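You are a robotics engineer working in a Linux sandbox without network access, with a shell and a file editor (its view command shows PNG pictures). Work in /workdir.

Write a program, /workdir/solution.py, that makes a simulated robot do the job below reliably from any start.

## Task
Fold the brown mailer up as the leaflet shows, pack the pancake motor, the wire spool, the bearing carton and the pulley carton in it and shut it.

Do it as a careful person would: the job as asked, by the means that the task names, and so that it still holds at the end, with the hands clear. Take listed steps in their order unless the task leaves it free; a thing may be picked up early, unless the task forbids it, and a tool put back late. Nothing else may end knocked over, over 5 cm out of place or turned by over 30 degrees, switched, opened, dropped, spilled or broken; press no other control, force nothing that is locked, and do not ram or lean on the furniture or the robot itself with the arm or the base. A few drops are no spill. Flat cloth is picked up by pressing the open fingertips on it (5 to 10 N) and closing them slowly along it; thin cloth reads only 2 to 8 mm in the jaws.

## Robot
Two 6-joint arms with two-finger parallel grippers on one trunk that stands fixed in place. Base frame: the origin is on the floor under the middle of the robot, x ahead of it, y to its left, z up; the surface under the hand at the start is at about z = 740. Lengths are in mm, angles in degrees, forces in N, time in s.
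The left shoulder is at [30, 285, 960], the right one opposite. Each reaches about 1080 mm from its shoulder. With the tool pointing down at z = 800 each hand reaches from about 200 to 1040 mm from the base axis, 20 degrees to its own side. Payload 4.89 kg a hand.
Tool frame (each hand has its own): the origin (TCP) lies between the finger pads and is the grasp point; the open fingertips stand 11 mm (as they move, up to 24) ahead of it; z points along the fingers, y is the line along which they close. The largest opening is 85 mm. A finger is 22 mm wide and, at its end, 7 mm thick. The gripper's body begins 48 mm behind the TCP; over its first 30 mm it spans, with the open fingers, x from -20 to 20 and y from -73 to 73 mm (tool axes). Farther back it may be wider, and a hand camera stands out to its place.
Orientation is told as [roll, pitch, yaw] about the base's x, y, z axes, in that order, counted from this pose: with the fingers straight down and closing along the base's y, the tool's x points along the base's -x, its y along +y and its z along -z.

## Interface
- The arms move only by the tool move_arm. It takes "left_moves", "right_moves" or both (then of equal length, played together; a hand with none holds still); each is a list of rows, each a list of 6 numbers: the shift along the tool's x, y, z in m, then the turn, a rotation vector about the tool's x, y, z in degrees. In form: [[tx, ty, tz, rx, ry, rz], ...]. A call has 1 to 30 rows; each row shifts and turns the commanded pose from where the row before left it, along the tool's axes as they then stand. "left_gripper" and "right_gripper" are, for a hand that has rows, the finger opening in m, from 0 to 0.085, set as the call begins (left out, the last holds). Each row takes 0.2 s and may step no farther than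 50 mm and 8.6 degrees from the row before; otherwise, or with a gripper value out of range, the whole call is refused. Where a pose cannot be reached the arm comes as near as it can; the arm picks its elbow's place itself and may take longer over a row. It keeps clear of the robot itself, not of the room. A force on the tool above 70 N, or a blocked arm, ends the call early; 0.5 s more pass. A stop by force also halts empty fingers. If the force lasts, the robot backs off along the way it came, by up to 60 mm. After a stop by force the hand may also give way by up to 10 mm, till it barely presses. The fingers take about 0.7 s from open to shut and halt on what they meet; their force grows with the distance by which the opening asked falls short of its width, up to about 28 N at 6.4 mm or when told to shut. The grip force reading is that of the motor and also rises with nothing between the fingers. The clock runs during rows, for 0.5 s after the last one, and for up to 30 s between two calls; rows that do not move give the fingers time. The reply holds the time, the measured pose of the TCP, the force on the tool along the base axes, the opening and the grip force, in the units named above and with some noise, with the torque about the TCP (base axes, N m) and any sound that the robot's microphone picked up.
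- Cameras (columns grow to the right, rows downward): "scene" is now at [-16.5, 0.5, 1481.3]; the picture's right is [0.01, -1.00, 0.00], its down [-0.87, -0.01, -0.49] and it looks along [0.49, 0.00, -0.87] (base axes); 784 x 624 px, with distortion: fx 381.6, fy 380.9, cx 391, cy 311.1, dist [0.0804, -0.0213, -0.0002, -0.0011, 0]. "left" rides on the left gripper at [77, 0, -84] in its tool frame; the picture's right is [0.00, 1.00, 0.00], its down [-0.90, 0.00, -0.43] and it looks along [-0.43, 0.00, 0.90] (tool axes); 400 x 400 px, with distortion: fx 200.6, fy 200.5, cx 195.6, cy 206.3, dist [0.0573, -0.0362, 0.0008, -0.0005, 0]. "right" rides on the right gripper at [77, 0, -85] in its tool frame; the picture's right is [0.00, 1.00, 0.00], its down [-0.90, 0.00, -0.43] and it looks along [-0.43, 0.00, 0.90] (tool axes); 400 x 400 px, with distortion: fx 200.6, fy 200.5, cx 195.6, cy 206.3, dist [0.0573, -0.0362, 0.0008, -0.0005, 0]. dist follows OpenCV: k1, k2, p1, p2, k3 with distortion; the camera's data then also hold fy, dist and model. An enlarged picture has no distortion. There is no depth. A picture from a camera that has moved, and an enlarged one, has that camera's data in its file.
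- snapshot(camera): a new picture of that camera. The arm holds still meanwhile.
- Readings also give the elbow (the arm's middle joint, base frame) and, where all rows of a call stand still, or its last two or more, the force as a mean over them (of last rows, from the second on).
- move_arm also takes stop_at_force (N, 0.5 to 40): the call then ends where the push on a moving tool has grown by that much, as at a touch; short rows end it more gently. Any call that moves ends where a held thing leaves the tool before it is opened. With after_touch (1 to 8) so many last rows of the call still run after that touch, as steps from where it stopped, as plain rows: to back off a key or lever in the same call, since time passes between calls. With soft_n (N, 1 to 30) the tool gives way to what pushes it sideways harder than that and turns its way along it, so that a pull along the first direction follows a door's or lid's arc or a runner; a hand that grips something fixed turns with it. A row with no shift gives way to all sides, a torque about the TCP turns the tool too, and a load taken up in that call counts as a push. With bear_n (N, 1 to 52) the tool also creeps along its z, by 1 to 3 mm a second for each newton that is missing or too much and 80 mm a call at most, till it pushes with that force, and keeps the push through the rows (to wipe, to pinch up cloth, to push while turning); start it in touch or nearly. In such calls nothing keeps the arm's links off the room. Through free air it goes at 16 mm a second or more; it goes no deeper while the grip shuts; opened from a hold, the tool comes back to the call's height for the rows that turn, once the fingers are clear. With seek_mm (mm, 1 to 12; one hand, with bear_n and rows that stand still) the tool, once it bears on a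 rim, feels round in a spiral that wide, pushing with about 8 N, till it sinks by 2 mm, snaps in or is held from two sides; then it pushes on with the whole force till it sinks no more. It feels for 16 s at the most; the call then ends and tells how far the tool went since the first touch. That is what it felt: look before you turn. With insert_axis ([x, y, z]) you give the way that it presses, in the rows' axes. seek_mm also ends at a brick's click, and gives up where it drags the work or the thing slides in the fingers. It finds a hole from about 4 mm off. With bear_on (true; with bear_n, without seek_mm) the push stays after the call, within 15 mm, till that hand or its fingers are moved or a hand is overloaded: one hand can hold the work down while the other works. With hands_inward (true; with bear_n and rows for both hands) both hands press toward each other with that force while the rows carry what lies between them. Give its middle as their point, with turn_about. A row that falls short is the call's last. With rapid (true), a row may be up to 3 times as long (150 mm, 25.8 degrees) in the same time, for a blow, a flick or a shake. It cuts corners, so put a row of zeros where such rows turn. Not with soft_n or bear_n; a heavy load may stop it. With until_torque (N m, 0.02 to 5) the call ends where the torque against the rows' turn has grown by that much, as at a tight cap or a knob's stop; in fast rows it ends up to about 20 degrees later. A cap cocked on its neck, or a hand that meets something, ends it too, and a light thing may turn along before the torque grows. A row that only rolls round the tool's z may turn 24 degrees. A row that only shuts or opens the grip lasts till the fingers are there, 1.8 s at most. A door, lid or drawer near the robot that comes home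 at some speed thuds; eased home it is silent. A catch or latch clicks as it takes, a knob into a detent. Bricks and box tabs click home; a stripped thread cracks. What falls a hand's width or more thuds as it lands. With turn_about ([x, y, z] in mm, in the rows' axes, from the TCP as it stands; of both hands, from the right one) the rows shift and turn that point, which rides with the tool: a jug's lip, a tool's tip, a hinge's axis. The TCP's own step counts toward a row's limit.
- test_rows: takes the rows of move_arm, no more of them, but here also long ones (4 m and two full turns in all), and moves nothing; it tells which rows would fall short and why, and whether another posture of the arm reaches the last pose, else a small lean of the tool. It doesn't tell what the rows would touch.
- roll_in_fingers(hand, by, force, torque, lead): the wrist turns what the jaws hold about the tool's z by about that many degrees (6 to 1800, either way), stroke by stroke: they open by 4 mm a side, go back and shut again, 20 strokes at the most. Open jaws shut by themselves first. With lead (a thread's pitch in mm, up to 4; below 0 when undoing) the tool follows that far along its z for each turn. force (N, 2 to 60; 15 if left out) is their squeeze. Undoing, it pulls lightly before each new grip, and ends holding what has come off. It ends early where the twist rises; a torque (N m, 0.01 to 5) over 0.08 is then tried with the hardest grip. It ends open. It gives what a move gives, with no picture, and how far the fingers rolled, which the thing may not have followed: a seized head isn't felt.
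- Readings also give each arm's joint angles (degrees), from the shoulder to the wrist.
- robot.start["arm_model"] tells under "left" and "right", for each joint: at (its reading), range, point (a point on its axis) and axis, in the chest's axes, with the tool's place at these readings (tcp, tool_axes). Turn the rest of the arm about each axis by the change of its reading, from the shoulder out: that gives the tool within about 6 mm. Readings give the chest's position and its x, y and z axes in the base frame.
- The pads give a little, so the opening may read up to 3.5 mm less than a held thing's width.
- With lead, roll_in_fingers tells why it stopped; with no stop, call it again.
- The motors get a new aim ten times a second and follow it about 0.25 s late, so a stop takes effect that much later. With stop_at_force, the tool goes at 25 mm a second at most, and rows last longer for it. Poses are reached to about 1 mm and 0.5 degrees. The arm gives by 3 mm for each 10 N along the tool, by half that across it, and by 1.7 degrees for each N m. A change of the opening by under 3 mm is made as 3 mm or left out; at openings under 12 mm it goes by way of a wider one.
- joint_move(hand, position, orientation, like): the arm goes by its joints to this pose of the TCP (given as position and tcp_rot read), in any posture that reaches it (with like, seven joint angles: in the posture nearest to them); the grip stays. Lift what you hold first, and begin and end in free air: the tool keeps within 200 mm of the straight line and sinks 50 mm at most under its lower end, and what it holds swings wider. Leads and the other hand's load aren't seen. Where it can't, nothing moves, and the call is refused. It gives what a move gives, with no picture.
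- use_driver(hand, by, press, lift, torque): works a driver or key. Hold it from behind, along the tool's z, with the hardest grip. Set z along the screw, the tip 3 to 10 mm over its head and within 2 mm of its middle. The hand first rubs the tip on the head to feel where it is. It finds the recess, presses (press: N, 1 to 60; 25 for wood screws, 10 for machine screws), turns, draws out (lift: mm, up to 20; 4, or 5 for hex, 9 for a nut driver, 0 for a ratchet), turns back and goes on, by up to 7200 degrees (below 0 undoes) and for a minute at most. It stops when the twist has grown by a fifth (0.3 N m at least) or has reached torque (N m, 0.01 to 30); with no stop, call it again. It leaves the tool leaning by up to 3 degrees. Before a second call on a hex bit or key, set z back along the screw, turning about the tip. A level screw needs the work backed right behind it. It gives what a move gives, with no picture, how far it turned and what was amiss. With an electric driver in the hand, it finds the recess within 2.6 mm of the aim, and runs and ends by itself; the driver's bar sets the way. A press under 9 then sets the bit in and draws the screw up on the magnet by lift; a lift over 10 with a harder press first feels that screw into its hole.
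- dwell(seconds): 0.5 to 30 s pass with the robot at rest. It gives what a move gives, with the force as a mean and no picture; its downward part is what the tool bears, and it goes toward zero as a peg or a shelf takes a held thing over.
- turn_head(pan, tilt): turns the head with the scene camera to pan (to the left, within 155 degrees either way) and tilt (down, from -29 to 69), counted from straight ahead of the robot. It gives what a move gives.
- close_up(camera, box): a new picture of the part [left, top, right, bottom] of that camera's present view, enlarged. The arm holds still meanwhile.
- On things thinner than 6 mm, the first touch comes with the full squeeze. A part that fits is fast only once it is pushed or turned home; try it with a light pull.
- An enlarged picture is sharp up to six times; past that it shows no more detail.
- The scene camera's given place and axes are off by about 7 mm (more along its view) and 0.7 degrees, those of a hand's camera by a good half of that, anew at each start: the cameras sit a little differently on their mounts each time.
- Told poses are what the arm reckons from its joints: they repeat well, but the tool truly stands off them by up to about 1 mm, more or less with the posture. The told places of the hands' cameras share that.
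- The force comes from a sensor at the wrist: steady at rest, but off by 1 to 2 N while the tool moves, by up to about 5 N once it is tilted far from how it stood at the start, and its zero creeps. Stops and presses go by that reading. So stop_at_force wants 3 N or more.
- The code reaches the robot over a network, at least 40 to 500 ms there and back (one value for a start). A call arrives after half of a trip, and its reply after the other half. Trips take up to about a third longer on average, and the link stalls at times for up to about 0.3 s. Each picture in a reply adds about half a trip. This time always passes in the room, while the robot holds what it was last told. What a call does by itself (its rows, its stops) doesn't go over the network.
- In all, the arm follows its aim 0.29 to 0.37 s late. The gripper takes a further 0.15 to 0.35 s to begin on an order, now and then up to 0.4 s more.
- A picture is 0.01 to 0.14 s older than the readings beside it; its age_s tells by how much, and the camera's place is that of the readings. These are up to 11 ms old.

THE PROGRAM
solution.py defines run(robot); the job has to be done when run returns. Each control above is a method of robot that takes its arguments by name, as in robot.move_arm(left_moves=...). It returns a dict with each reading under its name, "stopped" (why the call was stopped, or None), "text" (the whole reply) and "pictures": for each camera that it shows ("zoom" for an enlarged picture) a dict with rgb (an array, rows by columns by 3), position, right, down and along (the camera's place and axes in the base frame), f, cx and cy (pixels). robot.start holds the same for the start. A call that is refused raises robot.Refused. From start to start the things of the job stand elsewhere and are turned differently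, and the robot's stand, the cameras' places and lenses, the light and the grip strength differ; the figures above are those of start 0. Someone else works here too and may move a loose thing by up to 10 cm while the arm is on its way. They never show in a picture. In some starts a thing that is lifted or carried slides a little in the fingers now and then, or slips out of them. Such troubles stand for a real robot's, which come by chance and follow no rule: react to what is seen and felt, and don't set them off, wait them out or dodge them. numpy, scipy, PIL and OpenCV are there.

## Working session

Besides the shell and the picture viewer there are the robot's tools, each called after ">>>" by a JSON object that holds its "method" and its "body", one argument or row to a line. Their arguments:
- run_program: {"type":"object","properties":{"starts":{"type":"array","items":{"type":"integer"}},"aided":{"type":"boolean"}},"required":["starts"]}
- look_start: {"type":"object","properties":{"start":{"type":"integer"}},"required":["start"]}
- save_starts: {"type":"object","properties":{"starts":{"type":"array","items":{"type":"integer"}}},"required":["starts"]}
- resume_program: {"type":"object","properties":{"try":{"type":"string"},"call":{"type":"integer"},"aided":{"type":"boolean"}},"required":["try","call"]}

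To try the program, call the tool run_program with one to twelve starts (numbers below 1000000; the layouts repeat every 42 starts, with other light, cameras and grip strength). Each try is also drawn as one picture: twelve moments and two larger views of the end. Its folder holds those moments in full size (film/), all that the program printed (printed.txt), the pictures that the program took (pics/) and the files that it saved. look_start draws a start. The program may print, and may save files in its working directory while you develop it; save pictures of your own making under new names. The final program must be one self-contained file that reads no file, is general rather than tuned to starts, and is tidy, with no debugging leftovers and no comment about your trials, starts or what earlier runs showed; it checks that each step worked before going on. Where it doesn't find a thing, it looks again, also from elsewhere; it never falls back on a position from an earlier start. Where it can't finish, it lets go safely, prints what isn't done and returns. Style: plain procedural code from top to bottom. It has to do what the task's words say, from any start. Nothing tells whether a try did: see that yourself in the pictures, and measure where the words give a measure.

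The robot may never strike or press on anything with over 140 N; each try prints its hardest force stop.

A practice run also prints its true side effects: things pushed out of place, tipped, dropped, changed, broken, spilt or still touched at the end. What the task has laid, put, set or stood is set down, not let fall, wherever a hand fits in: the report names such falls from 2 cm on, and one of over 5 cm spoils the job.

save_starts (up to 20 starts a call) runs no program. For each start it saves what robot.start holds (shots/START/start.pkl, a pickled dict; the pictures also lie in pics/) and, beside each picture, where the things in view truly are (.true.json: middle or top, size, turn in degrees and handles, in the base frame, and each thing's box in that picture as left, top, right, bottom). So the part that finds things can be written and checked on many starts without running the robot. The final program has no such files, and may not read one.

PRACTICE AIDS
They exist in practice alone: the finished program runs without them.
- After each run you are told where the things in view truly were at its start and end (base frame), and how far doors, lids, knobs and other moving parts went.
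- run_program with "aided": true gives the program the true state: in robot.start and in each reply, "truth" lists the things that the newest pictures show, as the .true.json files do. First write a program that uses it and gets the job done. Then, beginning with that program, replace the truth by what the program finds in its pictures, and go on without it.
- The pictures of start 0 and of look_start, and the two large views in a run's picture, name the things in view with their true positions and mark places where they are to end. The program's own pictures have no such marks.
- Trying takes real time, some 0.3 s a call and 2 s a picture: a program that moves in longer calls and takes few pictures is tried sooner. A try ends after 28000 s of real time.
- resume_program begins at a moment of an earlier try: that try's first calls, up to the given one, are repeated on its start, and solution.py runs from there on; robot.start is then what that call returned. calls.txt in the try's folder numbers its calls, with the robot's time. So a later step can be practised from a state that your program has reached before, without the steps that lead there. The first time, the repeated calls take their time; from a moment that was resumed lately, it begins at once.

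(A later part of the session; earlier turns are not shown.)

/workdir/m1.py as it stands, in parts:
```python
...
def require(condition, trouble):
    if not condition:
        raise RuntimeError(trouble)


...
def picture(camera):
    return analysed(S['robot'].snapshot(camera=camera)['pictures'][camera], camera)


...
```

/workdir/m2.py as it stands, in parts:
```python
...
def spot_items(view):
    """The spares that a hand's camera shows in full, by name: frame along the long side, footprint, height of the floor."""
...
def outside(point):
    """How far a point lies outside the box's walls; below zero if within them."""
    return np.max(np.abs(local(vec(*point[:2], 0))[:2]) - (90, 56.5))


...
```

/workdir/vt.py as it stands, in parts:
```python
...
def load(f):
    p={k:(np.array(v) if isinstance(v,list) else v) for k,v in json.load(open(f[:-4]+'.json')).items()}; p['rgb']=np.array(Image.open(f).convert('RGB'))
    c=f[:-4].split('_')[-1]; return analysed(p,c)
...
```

```bash
cd /workdir && cat m2.py
```

```text
# ---------------------------------------------------------------- folding

def hold(hand, point, cam, lean, newton=38, above=(0, 0, 100), top=3):
    """Press the mailer down with the shut fingers, after a last look at it."""
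    def touch():
        return at((*point, top + bulge((0, 0, -1), cam, lean)), cam, lean)

    go({hand: moved(touch(), above)}, {hand: 0})
    if above[2] >= 70:
        look(hand)
    go({hand: [moved(touch(), above), moved(touch(), (0, 0, 6))]})
    idle = force(hand)
    c, s = cs(lean[1])
    give = -vec(*(cs(lean[0]) * s * c * .13), .3 * c * c + .17 * s * s)  # the arm's, per newton
    S['holder'] = hand, point
    go({hand: moved(touch(), give * newton)}, step=5)
    for _ in range(2):
        lacking = newton - (force(hand) - idle)[2]
        if lacking > 5:
            shift(hand, give * lacking, step=5)
    require(newton - 15 < (force(hand) - idle)[2] < newton + 20, 'the hand did not come down on the mailer')


def meet_edge(hand, finger, length, out, newton):
    """Set a finger on the table beside a flat flap and press its pad against the edge.

    Gives the force reading in free air and the distance from the crease at which the pad presses as asked.
    """
    go({hand: [finger(0, length + 8, behind=-70), finger(0, length + 8, behind=-5)]})
    idle = force(hand)
    go({hand: finger(0, length + 6, behind=2.8)}, step=3)
    depth = 2.8 - np.clip(((force(hand) - idle)[2] - 2) / 3.2, -.7, 2)
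    radius, lacking = length, 6
    for _ in range(6):
        radius -= np.clip(lacking / 2.8, -2.5, 2.5)
        go({hand: finger(0, radius, behind=depth)}, step=3)
        lacking = newton - (force(hand) - idle)[:2] @ cs(out)
        if abs(lacking) < 2:
            break
    require(lacking < 5, 'the finger missed the edge of the flap')
    return idle, radius


def lift(hand, crease, out, length, cam):
    """Raise a flat flap by rubbing a pad up its edge, then hook the fingertip under it.

    Gives the function that places this fingertip by the flap's angle and the distance from its crease.
    """
    def finger(angle, radius, behind=2, lower=0):
        return at(arc(crease, out, angle, radius, behind) - (0, 0, lower), cam, (out, 4.5), pad(cam, out, 60))

    go({hand: finger(0, length + 8, -90)}, {hand: 60})
    look(hand)
    idle, radius = meet_edge(hand, finger, length, out, 12.5)
    for angle in (10, 20, 30, 40):
        go({hand: [finger(angle - 5, radius), finger(angle, radius)]}, step=5)
        push = (force(hand) - idle) @ vec(*(cs(out) * cs(angle)[0]), cs(angle)[1])
        if push < 2:
            break
        radius += np.clip((push - 12.5) / 3.5, -2, 2)
    require(angle == 40, 'the pad slipped off the edge of the flap')
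    go({hand: [finger(angle, length + 6), finger(angle / 2, length + 10), finger(0, length + 8, 0)]}, step=20)
    go({hand: [finger(a, length - 3, 1.5, 9) for a in (12, 24, 36, 48, 60)] + [finger(70, length - 3, 1.5, 15)]}, step=9)
    return finger


def pinch(hand):
    go({}, {hand: 0}, wait=3)
    require(1.5 < gap(hand) < 8, 'the fingers missed the card')


def front_in_reach(margin):
    """Whether a finger gets in front of the front flap, with this margin to the robot's chest."""
    x, y = at((50, -134, 0), 0)[:2]
    return x > 210 + margin and y < 200 - margin


def slide_blank():
    """If the front flap lies too near the robot, slide the blank with open fingers astride each wing."""
    def astride(hand, w, frame=None):
        return at((125 * SIDE[hand], 170, w), -90 + 90 * SIDE[hand], spot=(0, 0, tip(80)), frame=frame)

    if front_in_reach(10):
        return
    go({hand: astride(hand, 110) for hand in HANDS}, dict.fromkeys(HANDS, 80))
    look(R)
    go({hand: [astride(hand, 110), astride(hand, 7)] for hand in HANDS})
    idle = {hand: force(hand) for hand in HANDS}
    go({hand: astride(hand, -1.5) for hand in HANDS}, step=3)
    depth = {hand: -1.5 + np.clip(((force(hand) - idle[hand])[2] - 6) / 3.2, -1.5, 2) for hand in HANDS}
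    frames = [(*FLAT[:2], yaw) for yaw in np.linspace(S['box']['yaw'], FLAT[2], 7)]
    go({hand: [astride(hand, depth[hand], frame) for frame in [box_frame(), *frames]] for hand in HANDS}, step=12)
    note_frame(FLAT)
    go({hand: moved(S['cmd'][hand], (0, 0, 110)) for hand in HANDS})
    look(R)
    require(front_in_reach(0), 'the blank did not follow the fingers')


def fold_front():
    def pusher(angle):
        upright = arc((50, -56.5), -90, angle, 58, 1.5) - (0, 0, 12)
        return at(upright if angle <= 90 else arc((50, -56.5), -90, angle, 46, 1.5), 0, (0, 6), flank(0, 90))

    S['doubts'] = {'front': (0, 100)}
    park(R)
    hold(L, (-25, 20), -180, (110, 25))
    if S['box']['front'] < 25:
        finger = lift(R, (35, -56.5), -90, 58, 0)
        go({R: [finger(45, 58, 1.5, 9), finger(20, 68, 1.5), finger(20, 68, 1.5, -50)]}, step=30)
    go({R: [moved(pusher(28), (0, -14, 50)), moved(pusher(28), (0, -14, 0))]}, {R: 0})
    go({R: [pusher(angle) for angle in np.linspace(28, 174, 13)]}, step=14)
    dwell(6)
    go({R: [pusher(angle) for angle in (150, 125, 100, 80)] + [moved(pusher(80), (0, -5, 60))]})
    shift(L, (0, 0, 100))
    S['holder'] = None
    park(L)
    expect({'front': 91}, 4)
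    expect({'left front ear': -44, 'right front ear': -44}, 10)
    go({R: at((35, -56.5, 130), 0)}, {R: 40})
    verify(R, 80, 'the front wall did not stay up')


def carry(goal):
    """Slide the mailer by its front wall to a place on the table."""
    S['doubts'] = {}
    if S['holder']:
        let_go()
    go({R: at((35, -56.5, 130), 0)}, {R: 40})
    look(R)
    go({R: [at((35, -56.5, 90), 0), at((35, -56.5, 28), 0)]})
    pinch(R)
    shift(R, (0, 0, 2))
    go({R: [at((35, -56.5, w), 0, frame=goal) for w in (30, 28)]}, step=20)
    note_frame(goal)
    go({}, {R: 40}, wait=2)
    go({R: at((35, -56.5, 130), 0)})
    look(R)
    require(np.all(np.abs(np.subtract(box_frame(), goal)) < (15, 15, 7)), 'the mailer slid from the fingers')


def raise_lid():
    """Take the tuck flap and pull the lid and the back wall up by it."""
    def by_tuck(angle):
        return at(arc((-15, 56.5), 90, angle, 167.5 - 4.5 * min(1, angle / 25)) + (0, 0, 20), -180)

    hold(R, (30, 135), 0, (-50, 27))
    lift(L, (-15, 224), 90, 52, -180)
    go({L: at((-15, 224, 21.5), -180)}, {L: 0}, step=6, wait=2)
    pinch(L)
    shift(R, (0, 0, 50))
    go({R: at((10, 20, 80), -60, (-75, 20))})
    hold(R, (10, -16), -90, (-75, 18), above=(0, 0, 40))
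    go({L: [by_tuck(angle) for angle in np.linspace(8, 89, 8)]}, step=15)
    dwell(4)
    held = gap(L) > 1.5
    go({L: [by_tuck(70), by_tuck(50)]}, step=25)
    go({}, {L: 60}, wait=2)
    shift(L, (0, 0, 45))
    require(held, 'the tuck flap slid from the fingers')


def fold_back():
    """Push the back wall far over from behind; the holding hand bends the lid back on the way."""
    def behind(v, w, lean):
        return at((-5, v, w), -180, (90, lean), flank(-180, -90))

    def pusher(angle):
        return behind(*arc((0, 56.5), 90, angle, 49, 1.5)[1:], 48)

    S['doubts'] = {'back': (0, 100)}
    if S['box']['back'] < 50:
        raise_lid()
    else:
        hold(R, (10, -16), -90, (-75, 18))
    go({L: [behind(215, 195, 10), behind(205, 130, 30), behind(150, 55, 48), behind(112, 28, 48)]}, {L: 0})
    go({L: [pusher(angle) for angle in range(38, 147, 12)]}, step=12)
    go({L: [pusher(angle) for angle in (156, 166, 177)]}, step=5)
    dwell(6)
    go({L: [pusher(angle) for angle in (150, 125, 100, 75)] + [behind(150, 60, 45), behind(200, 100, 40)]}, step=25)
    go({R: [moved(S['cmd'][R], by) for by in ((3, -8, 40), (40, -20, 90))] + [at((120, -30, 150), -60, (-30, 10))]}, step=25)
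    S['holder'] = None
    go({L: at((-140, 190, 220), -150, (120, 25)), R: at((60, -70, 150), 0)}, {R: 40})
    expect({'back': 92}, 4)
    expect({'lid': -39, 'tuck': 9}, 6)
    expect({'left back ear': -42, 'right back ear': -42}, 10)
    verify(R, 84, 'the back wall did not stay up')


def hold_base(hand, other):
    """Unless this hand does so already, let it hold the base down in the box while the other goes to a pose."""
    su = SIDE[hand]
    if S['holder'] == (hand, (45 * su, 0)):
        return
    if S['holder']:
        shift(S['holder'][0], (0, 0, 120))
    go({OTHER[hand]: other, hand: at((55 * su, 0, 130), -90 + 90 * su, (90 - 90 * su, 10))})
    hold(hand, (45 * su, 0), -90 + 90 * su, (90 - 90 * su, 14), above=(0, 0, 120))


def sweep_ear(hand, sv):
    su = SIDE[hand]

    def finger(angle, back=0, raised=False):
        c, s = cs(angle)
        along, inward = vec(su * c, -sv * s, 0), vec(-su * s, -sv * c, 0)
        lean_u = su * np.interp(angle, (-60, 20), (54, 45) if sv > 0 else (36, 30))
        lean_v = sv * np.interp(angle, (-50, 10, 150), (-6, 2, -16))
        lean = np.degrees(np.arctan2(lean_v, lean_u)), np.hypot(lean_u, lean_v)
        height = np.interp(angle, (0, 80, 155), (14, 23, 13)) if raised else 13
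        crease = vec(su * np.interp(angle, (-62, -10), (108, 90)), sv * 57.5, height)
        return at(crease + 38 * along - (1.5 + bulge(inward, -90, lean)) * inward, -90, lean, (0, 0, 24 + back))

    go({hand: [moved(finger(-62, back), (0, 16 if sv > 0 else -12, 0)) for back in (75, 0)] + [finger(-62)]}, {hand: 0})
    go({hand: [finger(angle, raised=True) for angle in np.linspace(-50, 155, 15)]}, step=14)
    dwell(5)
    go({hand: [finger(angle) for angle in (130, 105, 80, 65)] + [finger(65, 110)]}, step=25)


def fold_ears(hand):
    su = SIDE[hand]
    S['doubts'] = {hand + ' back ear': (-48, 88), hand + ' front ear': (-48, 88)}
    hold_base(OTHER[hand], at((220 * su, 105, 120), -100, (90 - 90 * su, 45)))
    sweep_ear(hand, 1)
    sweep_ear(hand, -1)
    expect(dict.fromkeys(S['doubts'], 88))
    go({hand: at((190 * su, 0, 120), -90)}, {hand: 50})
    verify(hand, 60, 'an ear did not stay in')


def side_pad(hand, point, lean, opening=50):
    """The pose with the outer finger's pad at a point (distance from the middle, ..., height) beside the box."""
    su = SIDE[hand]
    return at((su * point[0], 0, point[-1]), -90, (90 - 90 * su, lean), pad(-90, 90 - 90 * su, opening))


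def raise_side(hand):
    """Lift a side flap's end, scoop the flap upright and start the crease at the top of its wall."""
    su, length = SIDE[hand], 120.2

    def flap(angle, radius, lean=4.5, behind=2):
        return side_pad(hand, arc((93.3, 0), 0, angle, radius, behind), lean)

    def end(angle, more=0):
        return side_pad(hand, arc((155, 0), 0, angle, radius - 61.7 + more, 2), 4.5 + angle / 3)

    def top(angle, distance, lean):
        return side_pad(hand, arc((93.3, 0), 0, angle, distance, 1.5) + (0, 0, 58), lean)

    S['doubts'], S['clicks'] = {hand + ' outer': (0, 80)}, 0
    hold_base(OTHER[hand], at((215 * su, 0, 110), -90))
    go({hand: flap(0, length + 8, behind=-90)}, {hand: 50})
    _, radius = meet_edge(hand, flap, length, 90 - 90 * su, 9)
    go({hand: [end(angle, -angle / 30) for angle in range(7, 43, 7)]}, step=5, wait=5)
    go({hand: [end(36, 3), end(28, 10), flap(3, length + 10, 15), flap(0, length + 8, 20, -1.5)]}, step=15)
    go({hand: [flap(0, radius, 24, -2), flap(5, radius - 2, 36), flap(12, radius - 5, 48)]}, step=6)
    go({hand: [flap(20, radius - 8, 52), flap(30, radius - 16, 52)]}, step=8)
    go({hand: [flap(45, 92, 50), flap(65, 84, 45), flap(80, 82, 45), flap(93, 82, 45)]}, step=12)
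    go({hand: [top(110, 25, 40), top(130, 26, 30), top(150, 27, 15), top(170, 29, 2)]}, step=7)
    dwell(3)
    go({hand: [top(150, 28, 10), top(120, 32, 20), flap(75, 92, 30), flap(60, 100, 35),
               side_pad(hand, (175, 125), 45)]}, step=20)
    expect({hand + ' outer': 52, hand + ' top': 30, hand + ' inner': 10}, 6)
    verify(hand, 35, 'the side flap did not come up')


def roll_side(hand):
    """Roll the inner wall over the ears between the two fingers, then press its tabs into their slots."""
    su, walls = SIDE[hand], (hand + ' outer', hand + ' top', hand + ' inner')

    def fingers(u, w, lean, opening=40):
        return side_pad(hand, (u, w), lean, opening)

    S['doubts'] = {hand + ' outer': (30, 90)}
    hold_base(OTHER[hand], fingers(190, 125, 45))
    go({hand: [fingers(190, 80, 55), fingers(175, 45, 60)]}, {hand: 40})
    go({hand: [fingers(130, 45, 60), fingers(110, 45, 60), fingers(95, 45, 58)]}, step=12)
    go({hand: [fingers(94, 44, 25), fingers(94, 40, 10), fingers(94.5, 30, 0)]}, step=6)
    expect(dict(zip(walls, (89.5, 60, 90))), 15)
    go({hand: fingers(94.5, 16, 0, 27)}, {hand: 27}, step=6)
    shift(OTHER[hand], (0, 0, 8))  # lightly held, the box can centre itself between the fingers
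    go({hand: fingers(94.8, 18, 0, 21)}, {hand: 21})
    go({hand: fingers(94.8, 20, 0, 15)}, {hand: 15})
    go({hand: [fingers(94.8, 22, 0, 9), fingers(94.8, 24, 0, 9)]}, {hand: 0}, wait=2)
    require(gap(hand) < 12, 'the inner wall jammed')
    go({hand: fingers(94.8, 8, 0, 9)}, step=4)
    go({}, {hand: 30}, wait=1)
    go({hand: [at((su * 88, 0, 100), -90), at((su * 130, 0, 140), -90)]})
    verify(hand, 80, 'the tabs missed their slots')
    go({hand: at((su * 88, 0, 70), -90)}, {hand: 0}, wait=2)
    for depth in (49, 42):
        go({hand: at((su * 88, 0, depth), -90)}, step=4, wait=3)
        if S['clicks'] > 1:
            break
    go({hand: [at((su * 88, 0, 100), -90), at((su * 130, 0, 140), -90)]})
    require(S['clicks'], 'the tabs did not click in')
    expect(dict(zip(walls, (89.5, 93, 87))))


# ---------------------------------------------------------------- packing

# name: height, place in the box, camera's side there, height of the fingertips on it
ITEMS = {
    'pancake motor': (27, (0, 26), -90, 10),
    'wire spool': (18, (0, -21), -90, 6),
    'bearing carton': (18, (-47, 0), 0, 8),
    'pulley carton': (20, (47, 0), 0, 9),
}


def contours(mask):
    return cv2.findContours(mask.astype(np.uint8), cv2.RETR_EXTERNAL, cv2.CHAIN_APPROX_NONE)[0]


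def filled(contour):
    return cv2.fillPoly(np.zeros((400, 400), np.uint8), [contour], 1)


def bodies(view):
    """Masks of the things on the mat or the board in a hand camera's view; a carton's comes with its name."""
    red, blue, lit = view['red'], view['blue'], view['light'] > .25
    rest = (~view['mat'] & ~view['card'] & lit).astype(np.uint8)
    found = []
    for name, colour in (('bearing carton', (blue > .33) & (red < .1)), ('pulley carton', (red + blue < -.22) & (red > .1))):
        for contour in contours(cv2.dilate(colour.astype(np.uint8), np.ones((11, 11)))):  # its rim may be seen in pieces
            rim = filled(contour) & colour
            if rim.sum() > 40:
                found.append((name, filled(cv2.convexHull(cv2.findNonZero(rim)))))
                rest[cv2.dilate(found[-1][1], np.ones((3, 3))) > 0] = 0
    rest = cv2.morphologyEx(cv2.morphologyEx(rest, cv2.MORPH_CLOSE, np.ones((3, 3))), cv2.MORPH_OPEN, np.ones((5, 5)))
    for body in map(filled, contours(rest)):  # things that touch are parted at the neck between them
        depth = cv2.distanceTransform(body, cv2.DIST_L2, 5)
        _, parts = cv2.distanceTransformWithLabels((depth < .75 * depth.max()).astype(np.uint8), cv2.DIST_L2, 5)
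        found += [(None, body & (parts == part)) for part in np.unique(parts[body > 0])]
    return found


def spot_items(view):
    """The spares that a hand's camera shows in full, by name: frame along the long side, footprint, height of the floor."""
    found = {}
    for name, body in bodies(view):
        hull = cv2.convexHull(cv2.findNonZero(body))
        columns, rows = hull[:, 0].T
        if hull.min() < 1 or columns.max() > 398 or np.any(rows > np.where(abs(columns - 196) < 58, 330, 228)):
            continue
        around = cv2.dilate(body, np.ones((25, 25))) > body
        if (view['mat'] | view['card'])[around].mean() < .45:
            continue
        outline = unproject(view, hull, TABLE + 28).astype(np.float32)
        least = 14 if name else 24
        if np.mean(((view['red'] > .6) & (view['blue'] > 0))[filled(hull) > 0]) > .05 and not name:
            name, least = 'wire spool', 14
        elif not name:
            name = 'wire spool' if cv2.contourArea(outline) < .87 * np.prod(cv2.minAreaRect(outline)[1]) else 'pancake motor'
        floor = 0 if view['card'][around].mean() < .3 else 3 if outside(outline.mean(axis=0)) < 0 else 9
        middle, size, yaw = cv2.minAreaRect(unproject(view, hull, TABLE + floor + ITEMS[name][0]).astype(np.float32))
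        if 26 < max(size) < 66 and min(size) > least and body.sum() > .85 * filled(hull).sum():
            found[name] = (*middle, yaw + 90 * (size[1] > size[0])), sorted(size, reverse=True), floor
    return found


def outside(point):
    """How far a point lies outside the box's walls; below zero if within them."""
    return np.max(np.abs(local(vec(*point[:2], 0))[:2]) - (90, 56.5))


def overhead(point, heading, height=150):
    """The pose that has the right hand's camera straight above a point."""
    return vec(*(vec(*point) - 77 * cs(heading)), TABLE + height - 55, heading, 0, 0)


def find_item(name):
    """Look for a spare from several places; gives a view of it from straight above and what that shows of it."""
    for spot in ((310, -180), (360, -30), (290, -280), (440, -200), (420, 190), (250, -80)):
        go({R: overhead(spot, -180, 250)}, {R: 85}, wait=1)
        for attempt in range(4):
            view = picture(R)
            item = spot_items(view).get(name)
            if not item:
                break
            x, y, yaw = item[0]
            if attempt and np.hypot(*(view['position'][:2] - (x, y))) < 12:
                return view, item
            heading = wrapped(yaw, -180, 90) if outside((x, y)) > 95 else -10  # near the box, keep clear of its lid
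            go({R: overhead((x, y), heading, 160)})
    raise RuntimeError(f'the {name} was not seen')


def room(view, frame, width, floor):
    """How much of the ground beside a spare is bare for the fingers, less how far a knuckle would reach over a wall."""
    def beside(distances):
        return [at((side * (width / 2 + out), across, floor + 12), 0, spot=(0, 0, 0), frame=frame)[:3]
                for side in (-1, 1) for out in distances for across in (-14, -5, 5, 14)]

    bare = cv2.morphologyEx((view['mat'] | view['card']).astype(np.uint8), cv2.MORPH_CLOSE, np.ones((5, 5)))
    over = max(-outside(knuckle) * np.sign(outside(frame)) for knuckle in beside([44]))
    return min(sample(bare, project(view, beside([7, 13, 19, 25]))).mean(), .96) - max(over, 0) / 40


def grasp(point, cam, frame=None):
    """The pose that has the fingertips round a spare at a point."""
    return at(point, cam, spot=(0, 0, tip(45)), frame=frame)


def lower(pose):
    """Lower the right hand gently to a pose; gives the height above it at which something stopped the hand."""
    go({R: pose}, step=12, gently=True)
    return S['cmd'][R][2] - pose[2]


def take(name, view, item):
    """Lift a spare, by the ends of its long side if there is room for the fingers; tells whether it is held so."""
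    def merit(grip):
        failures = sum(abs(wrapped(grip[0][2] - tried, 0, 180)) < 25 for tried in S['blocked'])
        return room(view, *grip, floor) - failures / 2

    (x, y, yaw), size, floor = item
    depth, oblong = ITEMS[name][3], size[1] < .85 * size[0]
    if not oblong:
        yaw = -90 if name == 'wire spool' else wrapped(yaw, -90, 90)
    turns = (0, 90, 45, 135) if name == 'wire spool' and not oblong else (0, 90)
    frame, width = max((((x, y, wrapped(yaw + turn, -70, 180)), size[turn == 90]) for turn in turns), key=merit)
    go({R: grasp((0, 0, 68), -90, frame)}, wait=1)
    again = spot_items(picture(R)).get(name)
    require(again and np.hypot(again[0][0] - x, again[0][1] - y) < 11, 'it is no longer where it was')
    S['blocked'].append(frame[2])
    go({}, {R: width + (17 if outside(frame) > 0 else 9)}, wait=1)
    require(lower(grasp((0, 0, floor + depth), -90, frame)) < 5, 'a finger came down on something')
    go({}, {R: width - 11}, wait=2)
    require(abs(gap(R) - width) < 5, 'the fingers missed it')
    S['load'], S['blocked'] = gap(R), []
    go({R: grasp((0, 0, depth + (72 if local(vec(*frame))[0] < 140 else 45)), -90, frame)})
    return width == size[0] or not oblong


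def set_aside():
    """Set what the right hand holds down on the table beside the box."""
    pose = S['cmd'][R].copy()
    if outside(pose) < 45:
        pose[2] = TABLE + 105
    aside = vec(*at((172, -10, 0), 0)[:2], *pose[2:])
    go({R: [pose, aside]})
    lower(vec(*aside[:2], TABLE + 20, *aside[3:]))
    S['load'] = None
    go({}, {R: gap(R) + 12}, wait=2)
    shift(R, (0, 0, 70))


def pack(name):
    """Set a spare down at its place. One that has slipped into the box beyond the fingers' reach stays there."""
    height, place, cam, depth = ITEMS[name]
    S['doubts'] = {}
    go({L: at((-200, -30, 150), -180, (180, 20)), R: at((200, -20, 150), -60)}, {L: 85})
    view, item = find_item(name)
    astray = np.hypot(*(local(vec(*item[0]))[:2] - place)) > 9
    if not astray or outside(item[0]) < 0 and len(S['blocked']) > 1:
        S['crowded'], S['blocked'] = S['crowded'] or astray, []
        return
    if not take(name, view, item):
        set_aside()
        require(take(name, *find_item(name)), 'there is no room to take it by its ends')
    go({R: grasp((185, -10, S['cmd'][R][2] - TABLE - tip(45)), cam)})
    look(L)
    go({R: [grasp(point, cam) for point in ((160, -4, depth + 74), (*place, depth + 74), (*place, depth + 45))]})
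    require(loaded(), 'it slipped from the fingers')
    require(lower(grasp((*place, depth + 2.5), cam)) < (51 - height if S['crowded'] else 9), 'it came down on something')
    S['load'] = None
    go({}, {R: gap(R) + 5.5}, wait=2)
    go({R: grasp((*place, 110), cam)}, step=25)
    view = picture(R)
    top = [at((place[0] + du, place[1] + dv, 3 + height), 0, spot=(0, 0, 0))[:3] for du in (-6, 0, 6) for dv in (-6, 0, 6)]
    require(sample(view['card'], project(view, top)).mean() < .5, 'it does not lie at its place')


# ---------------------------------------------------------------- shutting

def on_tuck(hand, opening, bend, distance):
    """The pose that has the tuck flap between the fingers, so far from its crease."""
    su, tilt = SIDE[hand], 90 - opening + bend
    point = on_lid(-45 * su, 109.5, 0, opening) + distance * vec(0, -cs(tilt)[1], cs(tilt)[0])
    return at(point, -90 + 90 * su, (90 - 90 * su, 22), tilt=tilt)


def hold_lid(hand):
    """Hold the open lid by its tuck flap, unless this hand does so already."""
    if S['holder'] == (hand, 'lid'):
        return
    opening, bend = 180 - S['box']['back'] - S['box']['lid'], S['box']['tuck']
    go({hand: [on_tuck(hand, opening, bend, distance) for distance in (110, 75)]}, {hand: 70})
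    go({hand: on_tuck(hand, opening, bend, 14)}, step=25)
    pinch(hand)
    go({hand: on_tuck(hand, HELD, 6, 12)}, step=6)
    expect({'lid': 90 - HELD, 'tuck': 6}, 5)
    S['holder'] = hand, 'lid'


def hold_wall():
    """Hold the box by pressing on its right wall, unless the right hand does so already."""
    if S['holder'] != (R, (97.8, -15)):
        hold(R, (97.8, -15), 0, (0, 26), 28, (30, 0, 70), 54)


def fold_wing(hand):
    su, holder = SIDE[hand], OTHER[hand]
    lean = 90 - 90 * su, 68

    def finger(angle, back=0):
        c, s = cs(angle)
        along, inward = (on_lid(u, 0, n, HELD) - on_lid(0, 0, 0, HELD) for u, n in ((su * c, s), (-su * s, c)))
        point = on_lid(su * 82, 60, 0, HELD) + 36 * along - (1.5 + bulge(inward, -90, lean, 90 - HELD)) * inward
        return at(point, -90, lean, (0, 0, 24 + back), 90 - HELD)

    S['doubts'] = {hand + ' wing': (0, 100)}
    go({holder: at((-150 * su, 90, 310), -90 - 90 * su, (90 + 90 * su, 22))})
    go({hand: at((250 * su, 90, 200), -90, (lean[0], 55))})
    hold_lid(holder)
    go({hand: [finger(-20, 90), finger(-20)]}, {hand: 0})
    go({hand: [finger(angle) for angle in np.linspace(-8, 156, 15)]}, step=12)
    dwell(6)
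    go({hand: [finger(angle) for angle in (140, 115, 90, 75)] + [finger(75, 90)]}, step=25)
    expect({hand + ' wing': 96})
    verify(hand, 60, 'the wing did not stay in')
    if holder == R:
        go({}, {R: 70}, wait=2)
        go({R: [on_tuck(R, HELD, 6, 110), at((150, 100, 300), 0, (0, 22))]})
        expect({'lid': -34, 'tuck': 7}, 6)
        S['holder'] = None


def fold_tuck():
    S['doubts'] = {'tuck': (0, 90)}
    hold_lid(L)
    hold_wall()
    bending = (118, 14), (124, 30), (130, 55), (134, 80), (134, 100), (134, 116)
    go({L: [on_tuck(L, opening, bend, 14) for opening, bend in bending]}, step=12)
    dwell(5)
    held = gap(L) > 1.5
    go({L: [on_tuck(L, 130, 90, 14), on_tuck(L, 123, 64, 14)]}, step=15)
    go({}, {L: 30}, wait=2)
    go({L: on_tuck(L, 123, 64, 85)})
    expect({'lid': -32, 'tuck': 64}, 6)
    require(held, 'the tuck flap slid from the fingers')


def lower_lid():
    def finger(opening):
        return at(on_lid(0, 92, -1.5, opening), -180, (90, np.interp(opening, (40, 120), (0, 30))), flank(-180, -90))

    S['doubts'] = {'lid': (-36, 80)}
    hold_wall()
    go({L: [at((-30, 20, 290), -180, (180, 15)), at((-20, 170, 230), -180, (120, 15)),
            at((0, 165, 150), -180, (90, 25))]}, {L: 0})
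    go({L: [finger(opening) for opening in (135, 115, 100, 88, 80)]}, step=20)
    go({L: [finger(opening) for opening in (72, 64, 56)]}, step=8)
    go({L: [finger(opening) for opening in (48, 40, 30, 22)]}, step=15)
    dwell(4)
    go({L: [finger(35), finger(50), finger(65), moved(finger(65), (0, 15, 50))]}, step=25)
    expect({'lid': 35}, 6)
    verify(L, 15, 'the lid did not stay down')


def tuck_in():
    """With one fingertip on the lid and one on the tuck flap, steer the flap in behind the front wall; press it home."""
    def astride(opening, bend, back=0):
        tilt = 90 - opening + bend
        c, s = cs(tilt)
        point = on_lid(0, 109.5, 0, opening) + 30 * vec(0, -s, c) + 1.5 * vec(0, c, s)
        return at(point, -180, spot=pad(-180, -90, 52, back), tilt=np.degrees(np.arcsin(30 * cs(bend)[1] / 52)) - opening)

    S['doubts'] = {'lid': (20, 92), 'tuck': (50, 90)}
    hold_wall()
    go({L: astride(55, 60, 45)}, {L: 52}, wait=1)
    go({L: [astride(*angles) for angles in ((55, 60), (46, 62), (40, 70), (38, 85), (36, 100), (35, 118), (32, 120),
                                            (26, 118), (20, 114), (15, 108))]}, step=7)
    go({L: [at((0, v, w), -180, spot=pad(-180, 90, 52)) for v, w in ((-12, 74), (-20, 66), (-22, 58))]}, step=5)
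    go({L: at((0, -40, 95), -180)})
    go({}, {L: 0}, wait=2)
    go({L: at((0, -40, 54), -180)}, step=5)
    dwell(6)
    go({L: at((-20, -60, 150), -180)}, {L: 60})
    expect({'lid': 90, 'tuck': 88}, 2)
    verify(L, 80, 'the lid did not stay shut')


# ---------------------------------------------------------------- the job

STEPS = [
    ('find the mailer', find_mailer),
    ('bring the mailer within reach', slide_blank),
    ('fold the front wall up', fold_front),
    ('make room behind the mailer', carry, NEAR),
    ('fold the back wall up', fold_back),
    ('make room in front of the mailer', carry, FAR),
    ('fold the left ears in', fold_ears, L),
    ('fold the right ears in', fold_ears, R),
    ('raise the right side wall', raise_side, R),
    ('roll the right side wall in', roll_side, R),
    ('raise the left side wall', raise_side, L),
    ('roll the left side wall in', roll_side, L),
    ('bring the box within reach', carry, MIDDLE),
    *[('pack the ' + name, pack, name) for name in ITEMS],
    ('fold the left wing in', fold_wing, L),
    ('fold the right wing in', fold_wing, R),
    ('fold the tuck flap', fold_tuck),
    ('lower the lid', lower_lid),
    ('tuck the lid in', tuck_in),
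]


def begin(robot):
    S.update(robot=robot, reply=robot.start, holder=None, load=None, blocked=[], crowded=False, clicks=0, doubts={}, tint={},
             fix={camera: np.zeros(6) for camera in ('scene', *HANDS)},
             box=dict.fromkeys(PANELS, 0), spread={'x': 10, 'y': 10, 'yaw': 4})
    note_frame(WORK_AREA)
    S['cmd'] = {hand: measured(hand, -180) for hand in HANDS}


def let_go():
    """Set down what is carried, draw the hands back along their fingers, the holding one last, and park them."""
    if loaded():
        set_aside()
    for hand in (R, L) if S['holder'] and S['holder'][0] == L else (L, R):
        if 1.5 < gap(hand) < 50:
            go({}, {hand: gap(hand) + 12}, wait=2)
        if S['cmd'][hand][2] < PARK[hand][2] + 60:
            go({hand: S['cmd'][hand] - vec(*attitude(S['cmd'][hand])[:, 2], 0, 0, 0) * 90}, step=25)
    S['holder'] = S['load'] = None
    park(L, R)


def survey():
    """After a mishap, see from above how the mailer now stands."""
    go({R: at((60, -70, 250), -90)}, {R: 85})
    look(R, S['doubts'])
    park(R)


def attempt(what, action, *arguments):
    try:
        action(*arguments)
        return True
    except (RuntimeError, S['robot'].Refused) as trouble:
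        print(f'Trying to {what}: {trouble}.')
        return False


def run(robot):
    begin(robot)
    for number, step in enumerate(STEPS):
        for tries_left in reversed(range(TRIES)):
            if attempt(*step):
                break
            attempt('let go', let_go) or attempt('let go', let_go)
            if not tries_left:
                print('Not done: ' + '; '.join(what for what, *_ in STEPS[number:]) + '.')
                return
            if number:
                attempt('see how the mailer stands', survey)
    attempt('let go', let_go) or attempt('let go', let_go)
    print('The mailer is folded, packed and shut.')
```

```bash
cd /workdir && cp m1.py tmp/m1_f.py && cp m2.py tmp/m2_f.py && cat inj.py dev.py && cat mk.py && python3 - <<'E'
import json,glob,numpy as np
for s in range(20):
    f=glob.glob(f'shots/{s}/pics/*scene*.true.json')
    if not f: print(s,'none'); continue
    t=json.load(open(f[0]))
    if s==0: print(json.dumps(t)[:1500])
E
```

```text
# dev: drops each spare once at a given u on its way into the box
DROP={'pm':55,'ws':125,'bc':62,'pc':112}
UNTIL='wingL'
_go=go
def go(paths,grip=None,**k):
    p=paths.get(R)
    if S.get('step') in DROP and S['load'] and isinstance(p,list) and len(p)==3 and sys._getframe(1).f_code.co_name=='pack':
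        u=DROP.pop(S['step']); a,b=local(p[0][:3]),local(p[1][:3]); t=(u-a[0])/(b[0]-a[0])
        _go({R:[p[0],p[0]+(p[1]-p[0])*t]}); _go({},{R:gap(R)+6},wait=2); _go({},{R:30},wait=1)
        raise RuntimeError('it slipped from the fingers')
    _go(paths,grip,**k)
import sys

# ---- dev layer
import pickle, traceback
np.set_printoptions(suppress=True, precision=1, linewidth=200)
SHORT={'front wall':'front','back wall':'back','tuck flap':'tuck'}
def tname(n):
    n=n.replace('brown mailer ',''); n=SHORT.get(n,n)
    return n.replace('lid wing','wing').replace('outer wall','outer').replace('wall top','top').replace('inner wall','inner')
def ab(n): return ''.join(w[0] for w in n.split()).upper() if ' ' in n else n
PACKS=('ws','bc','pm','pc')
class Spy:
    def __init__(s,r): s.r=r; s.start=r.start; s.Refused=r.Refused; s.truth=[]; s.log=open('moves.txt','w'); s.pics=[]
    def __getattr__(s,name):
        def f(**k):
            r=getattr(s.r,name)(**k); s.truth=r.get('truth') or s.truth
            if 'left_position' in r:
                S['reply']=r; t=f"{r['time_s']:.1f} {S.get('step')} {name[:4]}"
                for h in HANDS:
                    p=measured(h,0); t+=f" |{h[0]}{local(p[:3]+attitude(p)[:,2]*tip(r[h+'_opening']))} F{force(h)} o{gap(h):.1f}"
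                ex=[l[:150] for l in r['text'].split('\n') if l.startswith(('stopped','heard')) or 'reach' in l]
                print(t,' '.join(f"{ab(tname(x['name']))}={x['now']:.0f}" for x in s.truth if abs(x.get('now',0))>1.5),' '.join(f"{ab(x['name'])}{local(vec(*x['centre']))}y{x['yaw']:.0f}t{x['tilt']:.0f}" for x in s.truth if x['name'] in ITEMS and S.get('step') in PACKS),ex or '',file=s.log,flush=True)
                if ex: LOG('  !!',r['time_s'],ex)
            else: s.pics.append(r['text'][-120:])
            return r
        return f
OUT=open('log.txt','w')
def LOG(*a): print(*a,file=OUT,flush=True)
LOOKS=[]
_match=match
def match(view,doubts):
    prior=dict(S['box']); q,box=_match(view,doubts); T={tname(t['name']):t for t in S['robot'].truth}; m=T.get('brown mailer')
    s=f"  look#{len(S['robot'].pics)} q{q:.2f} d{vec(*[box[k]-prior[k] for k in ('x','y','yaw')])}"
    if m: s+=f" err{vec(box['x'],box['y'],box['yaw'])-(*m['centre'][:2],m['yaw'])}"
    for n in PANELS:
        if S['spread'].get(n) or n in (doubts or ()): s+=f" {ab(n)}={box[n]:.0f}"+(f"/{T[n]['now']:.0f}" if n in T else '')
    LOG(s); LOOKS.append(dict(n=len(S['robot'].pics),step=S.get('step'),prior=prior,spread=dict(S['spread']),doubts=doubts,fix=dict(S['fix']),truth=T,box=dict(box),q=q)); pickle.dump(LOOKS,open('looks.pkl','wb'))
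    return q,box
_spot=spot_items
def spot_items(view):
    f=_spot(view); T={t['name']:t for t in S['robot'].truth}; s=f"  spot#{len(S['robot'].pics)}"
    for n,(fr,size,floor) in f.items():
        if S['step'][:2].upper()!=ab(n): continue
        s+=f" {vec(*size)}f{floor}"
        if n in T: s+=f"e{vec(fr[0]-T[n]['centre'][0],fr[1]-T[n]['centre'][1],0 if n=='wire spool' else wrapped(fr[2]-T[n]['yaw'],0,90))}"
        else: s+=f"?{vec(*fr)}"
    LOG(s); return f
def mark(name):
    pickle.dump((S['reply']['time_s'],{k:v for k,v in S.items() if k not in ('robot','reply')}),open(f'mark_{name}.pkl','wb'))
SHORTS=dict(zip([s[0] for s in STEPS],globals().get('NAMES') or 'find slide front near back far earsL earsR sideR rollR sideL rollL mid pm ws bc pc wingL wingR tuck lid shut'.split()))
SEEN={}
class Until(Exception): pass
_attempt=attempt
def attempt(what,action,*a):
    n=SHORTS.get(what) or what.split()[0]
    if S.get('step')==globals().get('UNTIL','') and n in SHORTS.values() and n!=S['step']: raise Until
    SEEN[n]=SEEN.get(n,0)+1; S['step']=n; mark(n+(str(SEEN[n]) if SEEN[n]>1 else '')); LOG('==',n,round(S['reply']['time_s']))
    def f(*a):
        try: action(*a)
        except RuntimeError as e:
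            LOG('  FAIL',e,[f'{t.name}:{t.lineno}' for t in traceback.extract_tb(e.__traceback__)][1:-1]); picture('scene'); raise
    r=_attempt(what,f,*a)
    if n=='find': LOG('  fix',S['fix'][L],S['fix'][R])
    return r
_run,_begin=run,begin
def begin(robot):
    _begin(robot)
    if RESUME: S.update(pickle.loads(RESUME[1])[1]); S['step']=None
def run(robot):
    if RESUME: STEPS[:]=[('',lambda:0)]*(RESUME[0]!='find')+STEPS[list(SHORTS.values()).index(RESUME[0].rstrip('23')):]; SHORTS['']='resume'
    try: _run(Spy(robot))
    except Until: picture('scene')
#!/usr/bin/env python3
"""mk.py file.py [run mark] : builds solution.py; with run+mark prints the resume call"""
import sys,glob,pickle,re
src=''.join(open('/workdir/'+f).read()+'\n' for f in sys.argv[1].split(','))
res='RESUME = None\n'
if len(sys.argv)>2:
    d=glob.glob(f'/workdir/runs/'+(sys.argv[2] if '_' in sys.argv[2] else f'{int(sys.argv[2]):03d}_*'))[0]
    b=open(f'{d}/mark_{sys.argv[3]}.pkl','rb').read();t=pickle.loads(b)[0]
    L=[l.split() for l in open(d+'/calls.txt') if l[0].isdigit()]
    c=min((l for l in L if l[3] in ('move_arm','dwell')),key=lambda l:abs(float(l[1])-t))
    print('resume',d.split('/')[-1],'call',c[0],'t',t,c[1])
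    res=f'RESUME = ({sys.argv[3]!r}, {b!r})\n'
open('/workdir/solution.py','w').write(res+src)
{"time_s": 0.0, "things": [{"name": "brown mailer", "centre": [360.0, 152.0, 741.0], "size": [186.0, 113.0, 3.0], "yaw": -83.0, "tilt": 0, "foot_top_z": [740.0, 743.0], "box": [272, 301, 362, 357]}, {"name": "pancake motor", "centre": [409.0, -132.0, 764.0], "size": [42.0, 42.0, 30.0], "yaw": -97.0, "tilt": 0, "foot_top_z": [749.0, 779.0], "box": [436, 295, 457, 317]}, {"name": "brown mailer inside", "top": [364.0, 153.0, 743.0], "size": [142.0, 86.0], "yaw": -83.0}, {"name": "wire spool", "centre": [400.0, -207.0, 758.0], "size": [44.0, 44.0, 18.0], "yaw": -97.0, "tilt": 0, "foot_top_z": [749.0, 767.0], "box": [470, 299, 492, 320]}, {"name": "bearing carton", "centre": [326.0, -122.0, 758.0], "size": [46.0, 30.0, 18.0], "yaw": -97.0, "tilt": 0, "foot_top_z": [749.0, 767.0], "box": [432, 330, 455, 350]}, {"name": "pulley carton", "centre": [317.0, -197.0, 759.0], "size": [42.0, 28.0, 20.0], "yaw": -97.0, "tilt": 0, "foot_top_z": [749.0, 769.0], "box": [469, 335, 491, 353]}, {"name": "mailer leaflet", "centre": [758.0, 172.0, 873.0], "size": [420.0, 193.0, 265.0], "yaw": -88.0, "tilt": 0, "foot_top_z": [740.0, 1005.0], "box": [203, 77, 406, 224]}, {"name": "brown mailer tuck flap", "centre": [607.0, 184.0, 741.0], "handles": [[625.0, 186.0, 741.0]], "moves": "turns", "axis": [0.13, -0.99, 0.0], "pivot": [582.0, 181.0, 741.0], "now": -0.0, "shut_open": [90.0, 0.0], "box": [282, 228, 346, 250]}, {"name": "brown mailer lid", "centre": [528.0, 174.0, 741.0], "moves": "turns", "axi
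```

```bash
cd /workdir && python3 - <<'E'
s=open('m2.py').read()
a="""        floor = 0 if view['card'][around].mean() < .3 else 3 if outside(outline.mean(axis=0)) < 0 else 9
"""
b="""        away = outside(outline.mean(axis=0))
        floor = 3 if away < 0 else 9 if away > 45 and view['card'][around].mean() > .3 else 0  # box, board or mat
"""
assert a in s; s=s.replace(a,b)
a="""    again = spot_items(picture(R)).get(name)
    require(again and np.hypot(again[0][0] - x, again[0][1] - y) < 11, 'it is no longer where it was')
"""
b="""    if outside(frame) > 45:  # nearer to the box, a wall may hide it from here
        again = spot_items(picture(R)).get(name)
        require(again and np.hypot(again[0][0] - x, again[0][1] - y) < 11, 'it is no longer where it was')
"""
assert a in s; s=s.replace(a,b)
open('m2.py','w').write(s)
s=open('inj.py').read()
s=s.replace("DROP={'pm':55,'ws':125,'bc':62,'pc':112}","DROP={'pm':100,'ws':30,'bc':5,'pc':75}").replace("UNTIL='wingL'\n","")
open('inj.py','w').write(s)
E
./mk.py m1.py,m2.py,dev.py,inj.py 044_start16 pm; ls runs | tail -8
```

```text
resume 044_start16 call 225 t 404.2 404.2
044_start18
044_start54
045_start20
045_start21
045_start22
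045_start23
045_start24
046_start16
```

>>> {"method": "resume_program", "body": {
  "try": "044_start16",
  "call": 225,
  "aided": true
}}

```text
start 16: the program ran to its end; ended at 987 s after 337 calls; force stops 0; side effects: spare wire was dropped, not set down; spare pulleys was dropped, not set down; wire spool was let fall 6 cm into its place; bearing carton was let fall 3 cm into its place; pulley carton was let fall 6 cm into its place; picture: runs/047_start16/film.png
truly, at the start (base frame, mm): brown mailer middle [319.0, 134.0, 741.0], turned -84.0 degrees; pancake motor middle [409.0, -129.0, 764.0], turned -80.0 degrees; brown mailer inside top [323.0, 134.0, 743.0], turned -84.0 degrees; wire spool middle [423.0, -204.0, 758.0], turned -80.0 degrees; bearing carton middle [327.0, -144.0, 758.0], turned -80.0 degrees; pulley carton middle [340.0, -219.0, 759.0], turned -80.0 degrees; brown mailer tuck flap middle [567.0, 161.0, 741.0], turned to -0.0 degrees (shut 90.0, open 0.0); brown mailer lid middle [487.0, 152.0, 741.0], turned to -0.0 degrees (shut 90.0, open 0.0); brown mailer right lid wing middle [499.0, 50.0, 741.0], turned to 0.0 degrees (shut 90.0, open 0.0); mailer leaflet middle [789.0, 166.0, 873.0], turned -94.0 degrees; brown mailer left lid wing middle [477.0, 255.0, 741.0], turned to 0.0 degrees (shut 90.0, open 0.0); brown mailer back wall middle [404.0, 143.0, 741.0], turned to -0.0 degrees (shut 90.0, open 0.0); brown mailer right back ear middle [415.0, 29.0, 741.0], turned to 0.0 degrees (shut 90.0, open 0.0); brown mailer left back ear middle [390.0, 257.0, 741.0], turned to 0.0 degrees (shut 90.0, open 0.0); brown mailer right outer wall middle [332.0, 12.0, 741.0], turned to -0.0 degrees (shut 90.0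, open 0.0); brown mailer right wall top middle [335.0, -20.0, 741.0], turned to 0.0 degrees (shut 90.0, open 0.0)
truly, at the end (base frame, mm): brown mailer middle [414.0, 170.0, 741.0], turned -89.0 degrees; spares board middle [375.0, -174.0, 744.0], turned -80.0 degrees; brown mailer left wall top middle [413.0, 260.0, 799.0], turned to 93.0 degrees (shut 90.0, open 0.0); brown mailer right wall top middle [415.0, 79.0, 799.0], turned to 92.2 degrees (shut 90.0, open 0.0); brown mailer left outer wall middle [413.0, 263.0, 771.0], turned to 89.5 degrees (shut 90.0, open 0.0); brown mailer left lid wing middle [413.0, 251.0, 776.0], turned to 92.1 degrees (shut 90.0, open 0.0); brown mailer left inner wall middle [413.0, 256.0, 771.0], turned to 86.3 degrees (shut 90.0, open 0.0); brown mailer right outer wall middle [415.0, 76.0, 771.0], turned to 89.5 degrees (shut 90.0, open 0.0); brown mailer right lid wing middle [415.0, 87.0, 776.0], turned to 89.1 degrees (shut 90.0, open 0.0); brown mailer right inner wall middle [415.0, 83.0, 771.0], turned to 87.1 degrees (shut 90.0, open 0.0); blue shop towel middle [519.0, 677.0, 754.0], its own corners [[542.0, 669.0, 741.0], [575.0, 736.0, 743.0], [553.0, 696.0, 761.0], [436.0, 594.0, 741.0]], 29% lying open; brown mailer lid middle [414.0, 170.0, 797.0], turned to 91.4 degrees (shut 90.0, open 0.0); brown mailer back wall middle [470.0, 170.0, 771.0], turned to 91.0 degrees (shut 90.0, open 0.0); brown mailer tuck flap middle [360.0, 169.0, 769.0], turned to 88.1 degrees (shut 90.0, open 0.0); brown mailer front wall middle [357.0, 169.0, 770.0], turned to 89.3 degrees (shut 90.0, open 0.0)
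truly, parts that move: brown mailer tuck flap turns from 90 (shut) to 0 (open) degrees: -0 at the start, -0 to 115.9 on the way, 88.1 at the end; brown mailer lid turns from 90 (shut) to 0 (open) degrees: -0 at the start, -42.9 to 91.4 on the way, 91.4 at the end; brown mailer right lid wing turns from 90 (shut) to 0 (open) degrees: 0 at the start, 0 to 156.2 on the way, 89.1 at the end; brown mailer left lid wing turns from 90 (shut) to 0 (open) degrees: 0 at the start, 0 to 156.5 on the way, 92.1 at the end; brown mailer back wall turns from 90 (shut) to 0 (open) degrees: -0 at the start, -0 to 91.3 on the way, 91 at the end; brown mailer right back ear turns from 90 (shut) to 0 (open) degrees: 0 at the start, 0 to 89.5 on the way, 89.5 at the end; brown mailer left back ear turns from 90 (shut) to 0 (open) degrees: 0 at the start, 0 to 89.5 on the way, 89.5 at the end; brown mailer right outer wall turns from 90 (shut) to 0 (open) degrees: -0 at the start, -0 to 90.4 on the way, 89.5 at the end
Trying to pack the pancake motor: it slipped from the fingers.
Trying to pack the wire spool: it slipped from the fingers.
Trying to pack the wire spool: a finger came down on something.
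Trying to pack the wire spool: a finger came down on something.
Trying to pack the bearing carton: it slipped from the fingers.
Trying to pack the bearing carton: a finger came down on something.
Trying to pack the bearing carton: a finger came down on something.
Trying to pack the pulley carton: it slipped from the fingers.
Trying to pack the pulley carton: a finger came down on something.
Trying to pack the pulley carton: a finger came down on something.
The mailer is folded, packed and shut.
```

```bash
cd /workdir && cat runs/047_start16/log.txt | cut -c1-170 | head -70; ls runs/047_start16/film; grep -E " (pm|ws|bc|pc) " runs/047_start16/moves.txt | grep -o "PM\[.*\|WS\[.*" | awk '!s[$0]++' | tail -3
```

```text
== resume 404
== pm 404
  spot#1 [44.2 42.9]f9e[-2.7 -3.7 -2.8]
  spot#2 [41.7 41.3]f9e[ 1.  -1.1 -0.6]
  spot#3 [40.9 40.1]f9e[-3.  -1.7 -0.1]
  look#4 q0.87 d[-0.7 -0.5 -0.4] err[-1.6 -0.6 -0. ] front=90 back=87 lid=-36 tuck=9
  FAIL it slipped from the fingers ['pack:939']
== let 425
== see 433
  look#6 q0.93 d[2.8 1.4 0.2] err[ 1.1 -0.2  0.2] front=86/90 back=89 lid=-37/-39 tuck=9/10
== pm 440
  spot#7 [44.8 43. ]f0e[-3.8 -5.8  0.7]
  spot#8 [42.4 40.4]f0e[ 0.5 -1.   1.3]
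  spot#9 [41.7 41.2]f0e[-3.6  0.5 -0.4]
  look#10 q0.86 d[-2.8 -0.2 -0.4] err[-1.7 -0.3 -0.2] front=90 back=87 lid=-36 tuck=9
== ws 463
  spot#12 [43.6 42.5]f9e[-0.4 -0.9  0. ]
  spot#13 [44.2 43.7]f9e[ 0.4 -0.7  0. ]
  spot#14 [43.2 43.2]f9e[ 0.3 -0.8  0. ]
  look#15 q0.88 d[-0.1 -0.3  0. ] err[-1.8 -0.6 -0.2] front=90 back=87 lid=-35 tuck=9
  FAIL it slipped from the fingers ['pack:939']
== let 484
== see 492
  look#17 q0.94 d[3.1 0.6 0.3] err[ 1.3 -0.   0.1] front=87/90 back=89 lid=-37/-39 tuck=9/10
== ws 499
  spot#18
  spot#19 [46.6 44.8]f3e[-0.3 -1.8  0. ]
  spot#20 [44.8 44.3]f3e[-1.1 -0.3  0. ]
  !! 520.0 ["stopped in row 5 (right hand): the force on the tool changed by as much as was asked; the commanded pose now lies on the row's line, as far along as t"]
  FAIL a finger came down on something ['pack:934', 'take:903']
== let 520
== see 527
  look#22 q0.92 d[-0.3 -0.1 -0. ] err[ 1.  -0.1  0.1] front=87/90 back=89 lid=-39/-39 tuck=9/10
== ws 534
  spot#23
  spot#24 [48.1 45.8]f3e[ 1.  -1.5  0. ]
  spot#25 [44.6 44.3]f3e[-1.1 -0.7  0. ]
  !! 553.8 ["stopped in row 5 (right hand): the force on the tool changed by as much as was asked; the commanded pose now lies on the row's line, as far along as t"]
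  FAIL a finger came down on something ['pack:934', 'take:903']
== let 554
== see 560
  look#27 q0.92 d[-0.5 -0.2  0.1] err[ 0.6 -0.3  0.2] front=86/90 back=89 lid=-39/-39 tuck=9/10
== ws 566
  spot#28
  spot#29 [47.  45.7]f3e[ 2.1 -1.4  0. ]
  spot#30 [44.6 44.2]f3e[-0.3 -0.9  0. ]
== bc 577
  spot#31 [45.8 29.8]f9e[-0.2 -1.9  0.4]
  spot#32 [46.1 29.3]f9e[ 0.7 -0.6  0.7]
  spot#33 [45.7 34.3]f9e[-3.3 -1.2  1.2]
  look#34 q0.85 d[-2.8 -0.4 -0.3] err[-2.2 -0.7 -0.1] front=90 back=88 lid=-37 tuck=9
  FAIL it slipped from the fingers ['pack:939']
== let 601
== see 609
  look#36 q0.92 d[3.  0.5 0.3] err[ 0.8 -0.3  0.2] front=87/90 back=89 lid=-38/-39 tuck=9/10
== bc 616
  spot#37
  spot#38 [50.6 45.1]f3e[3.7 7.5 5.7]
  spot#39
  spot#40
  spot#41
  spot#42 [51.5 34.2]f3e[ 0.1 -1.6 -2.3]
  spot#43 [51.9 34.2]f3e[-0.8  0.3 -0.6]
  !! 651.3 ["stopped in row 5 (right hand): the force on the tool changed by as much as was asked; the commanded pose now lies on the row's line, as far along as t"]
  FAIL a finger came down on something ['pack:934', 'take:903']
== let 651
== see 660
  look#45 q0.94 d[-0.2  0.2 -0.2] err[ 0.6 -0.1  0.1] front=86/90 back=89 lid=-39/-39 tuck=9/10
== bc 667
  spot#46
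00_403s.png
01_425s.png
02_474s.png
03_510s.png
04_549s.png
05_583s.png
06_651s.png
07_703s.png
08_768s.png
09_829s.png
10_928s.png
11_987s.png
PM[ 0.9 23.1 18. ]y-89t0 WS[ 30.4 -21.3  12. ]y-76t0 BC[ 1.5 -8.9 32. ]y-6t8 PC[65.5 -6.7 17. ]y14t90 
PM[ 1.9 22.1 18. ]y-89t0 WS[ 32.4 -22.3  12. ]y-75t0 BC[ 3.5 -9.9 32. ]y-5t8 PC[68.5 -6.7 17. ]y15t90 ["stopped in row 5 (right hand): the force on the tool changed by as much as was asked; the commanded pose now lies on the row's line, as far along as t"]
PM[ 0.  23.2 18. ]y-89t0 WS[ 29.9 -21.5  12. ]y-75t0 BC[ 1.2 -8.8 32. ]y-5t8 PC[66.3 -6.5 17. ]y15t90 
```

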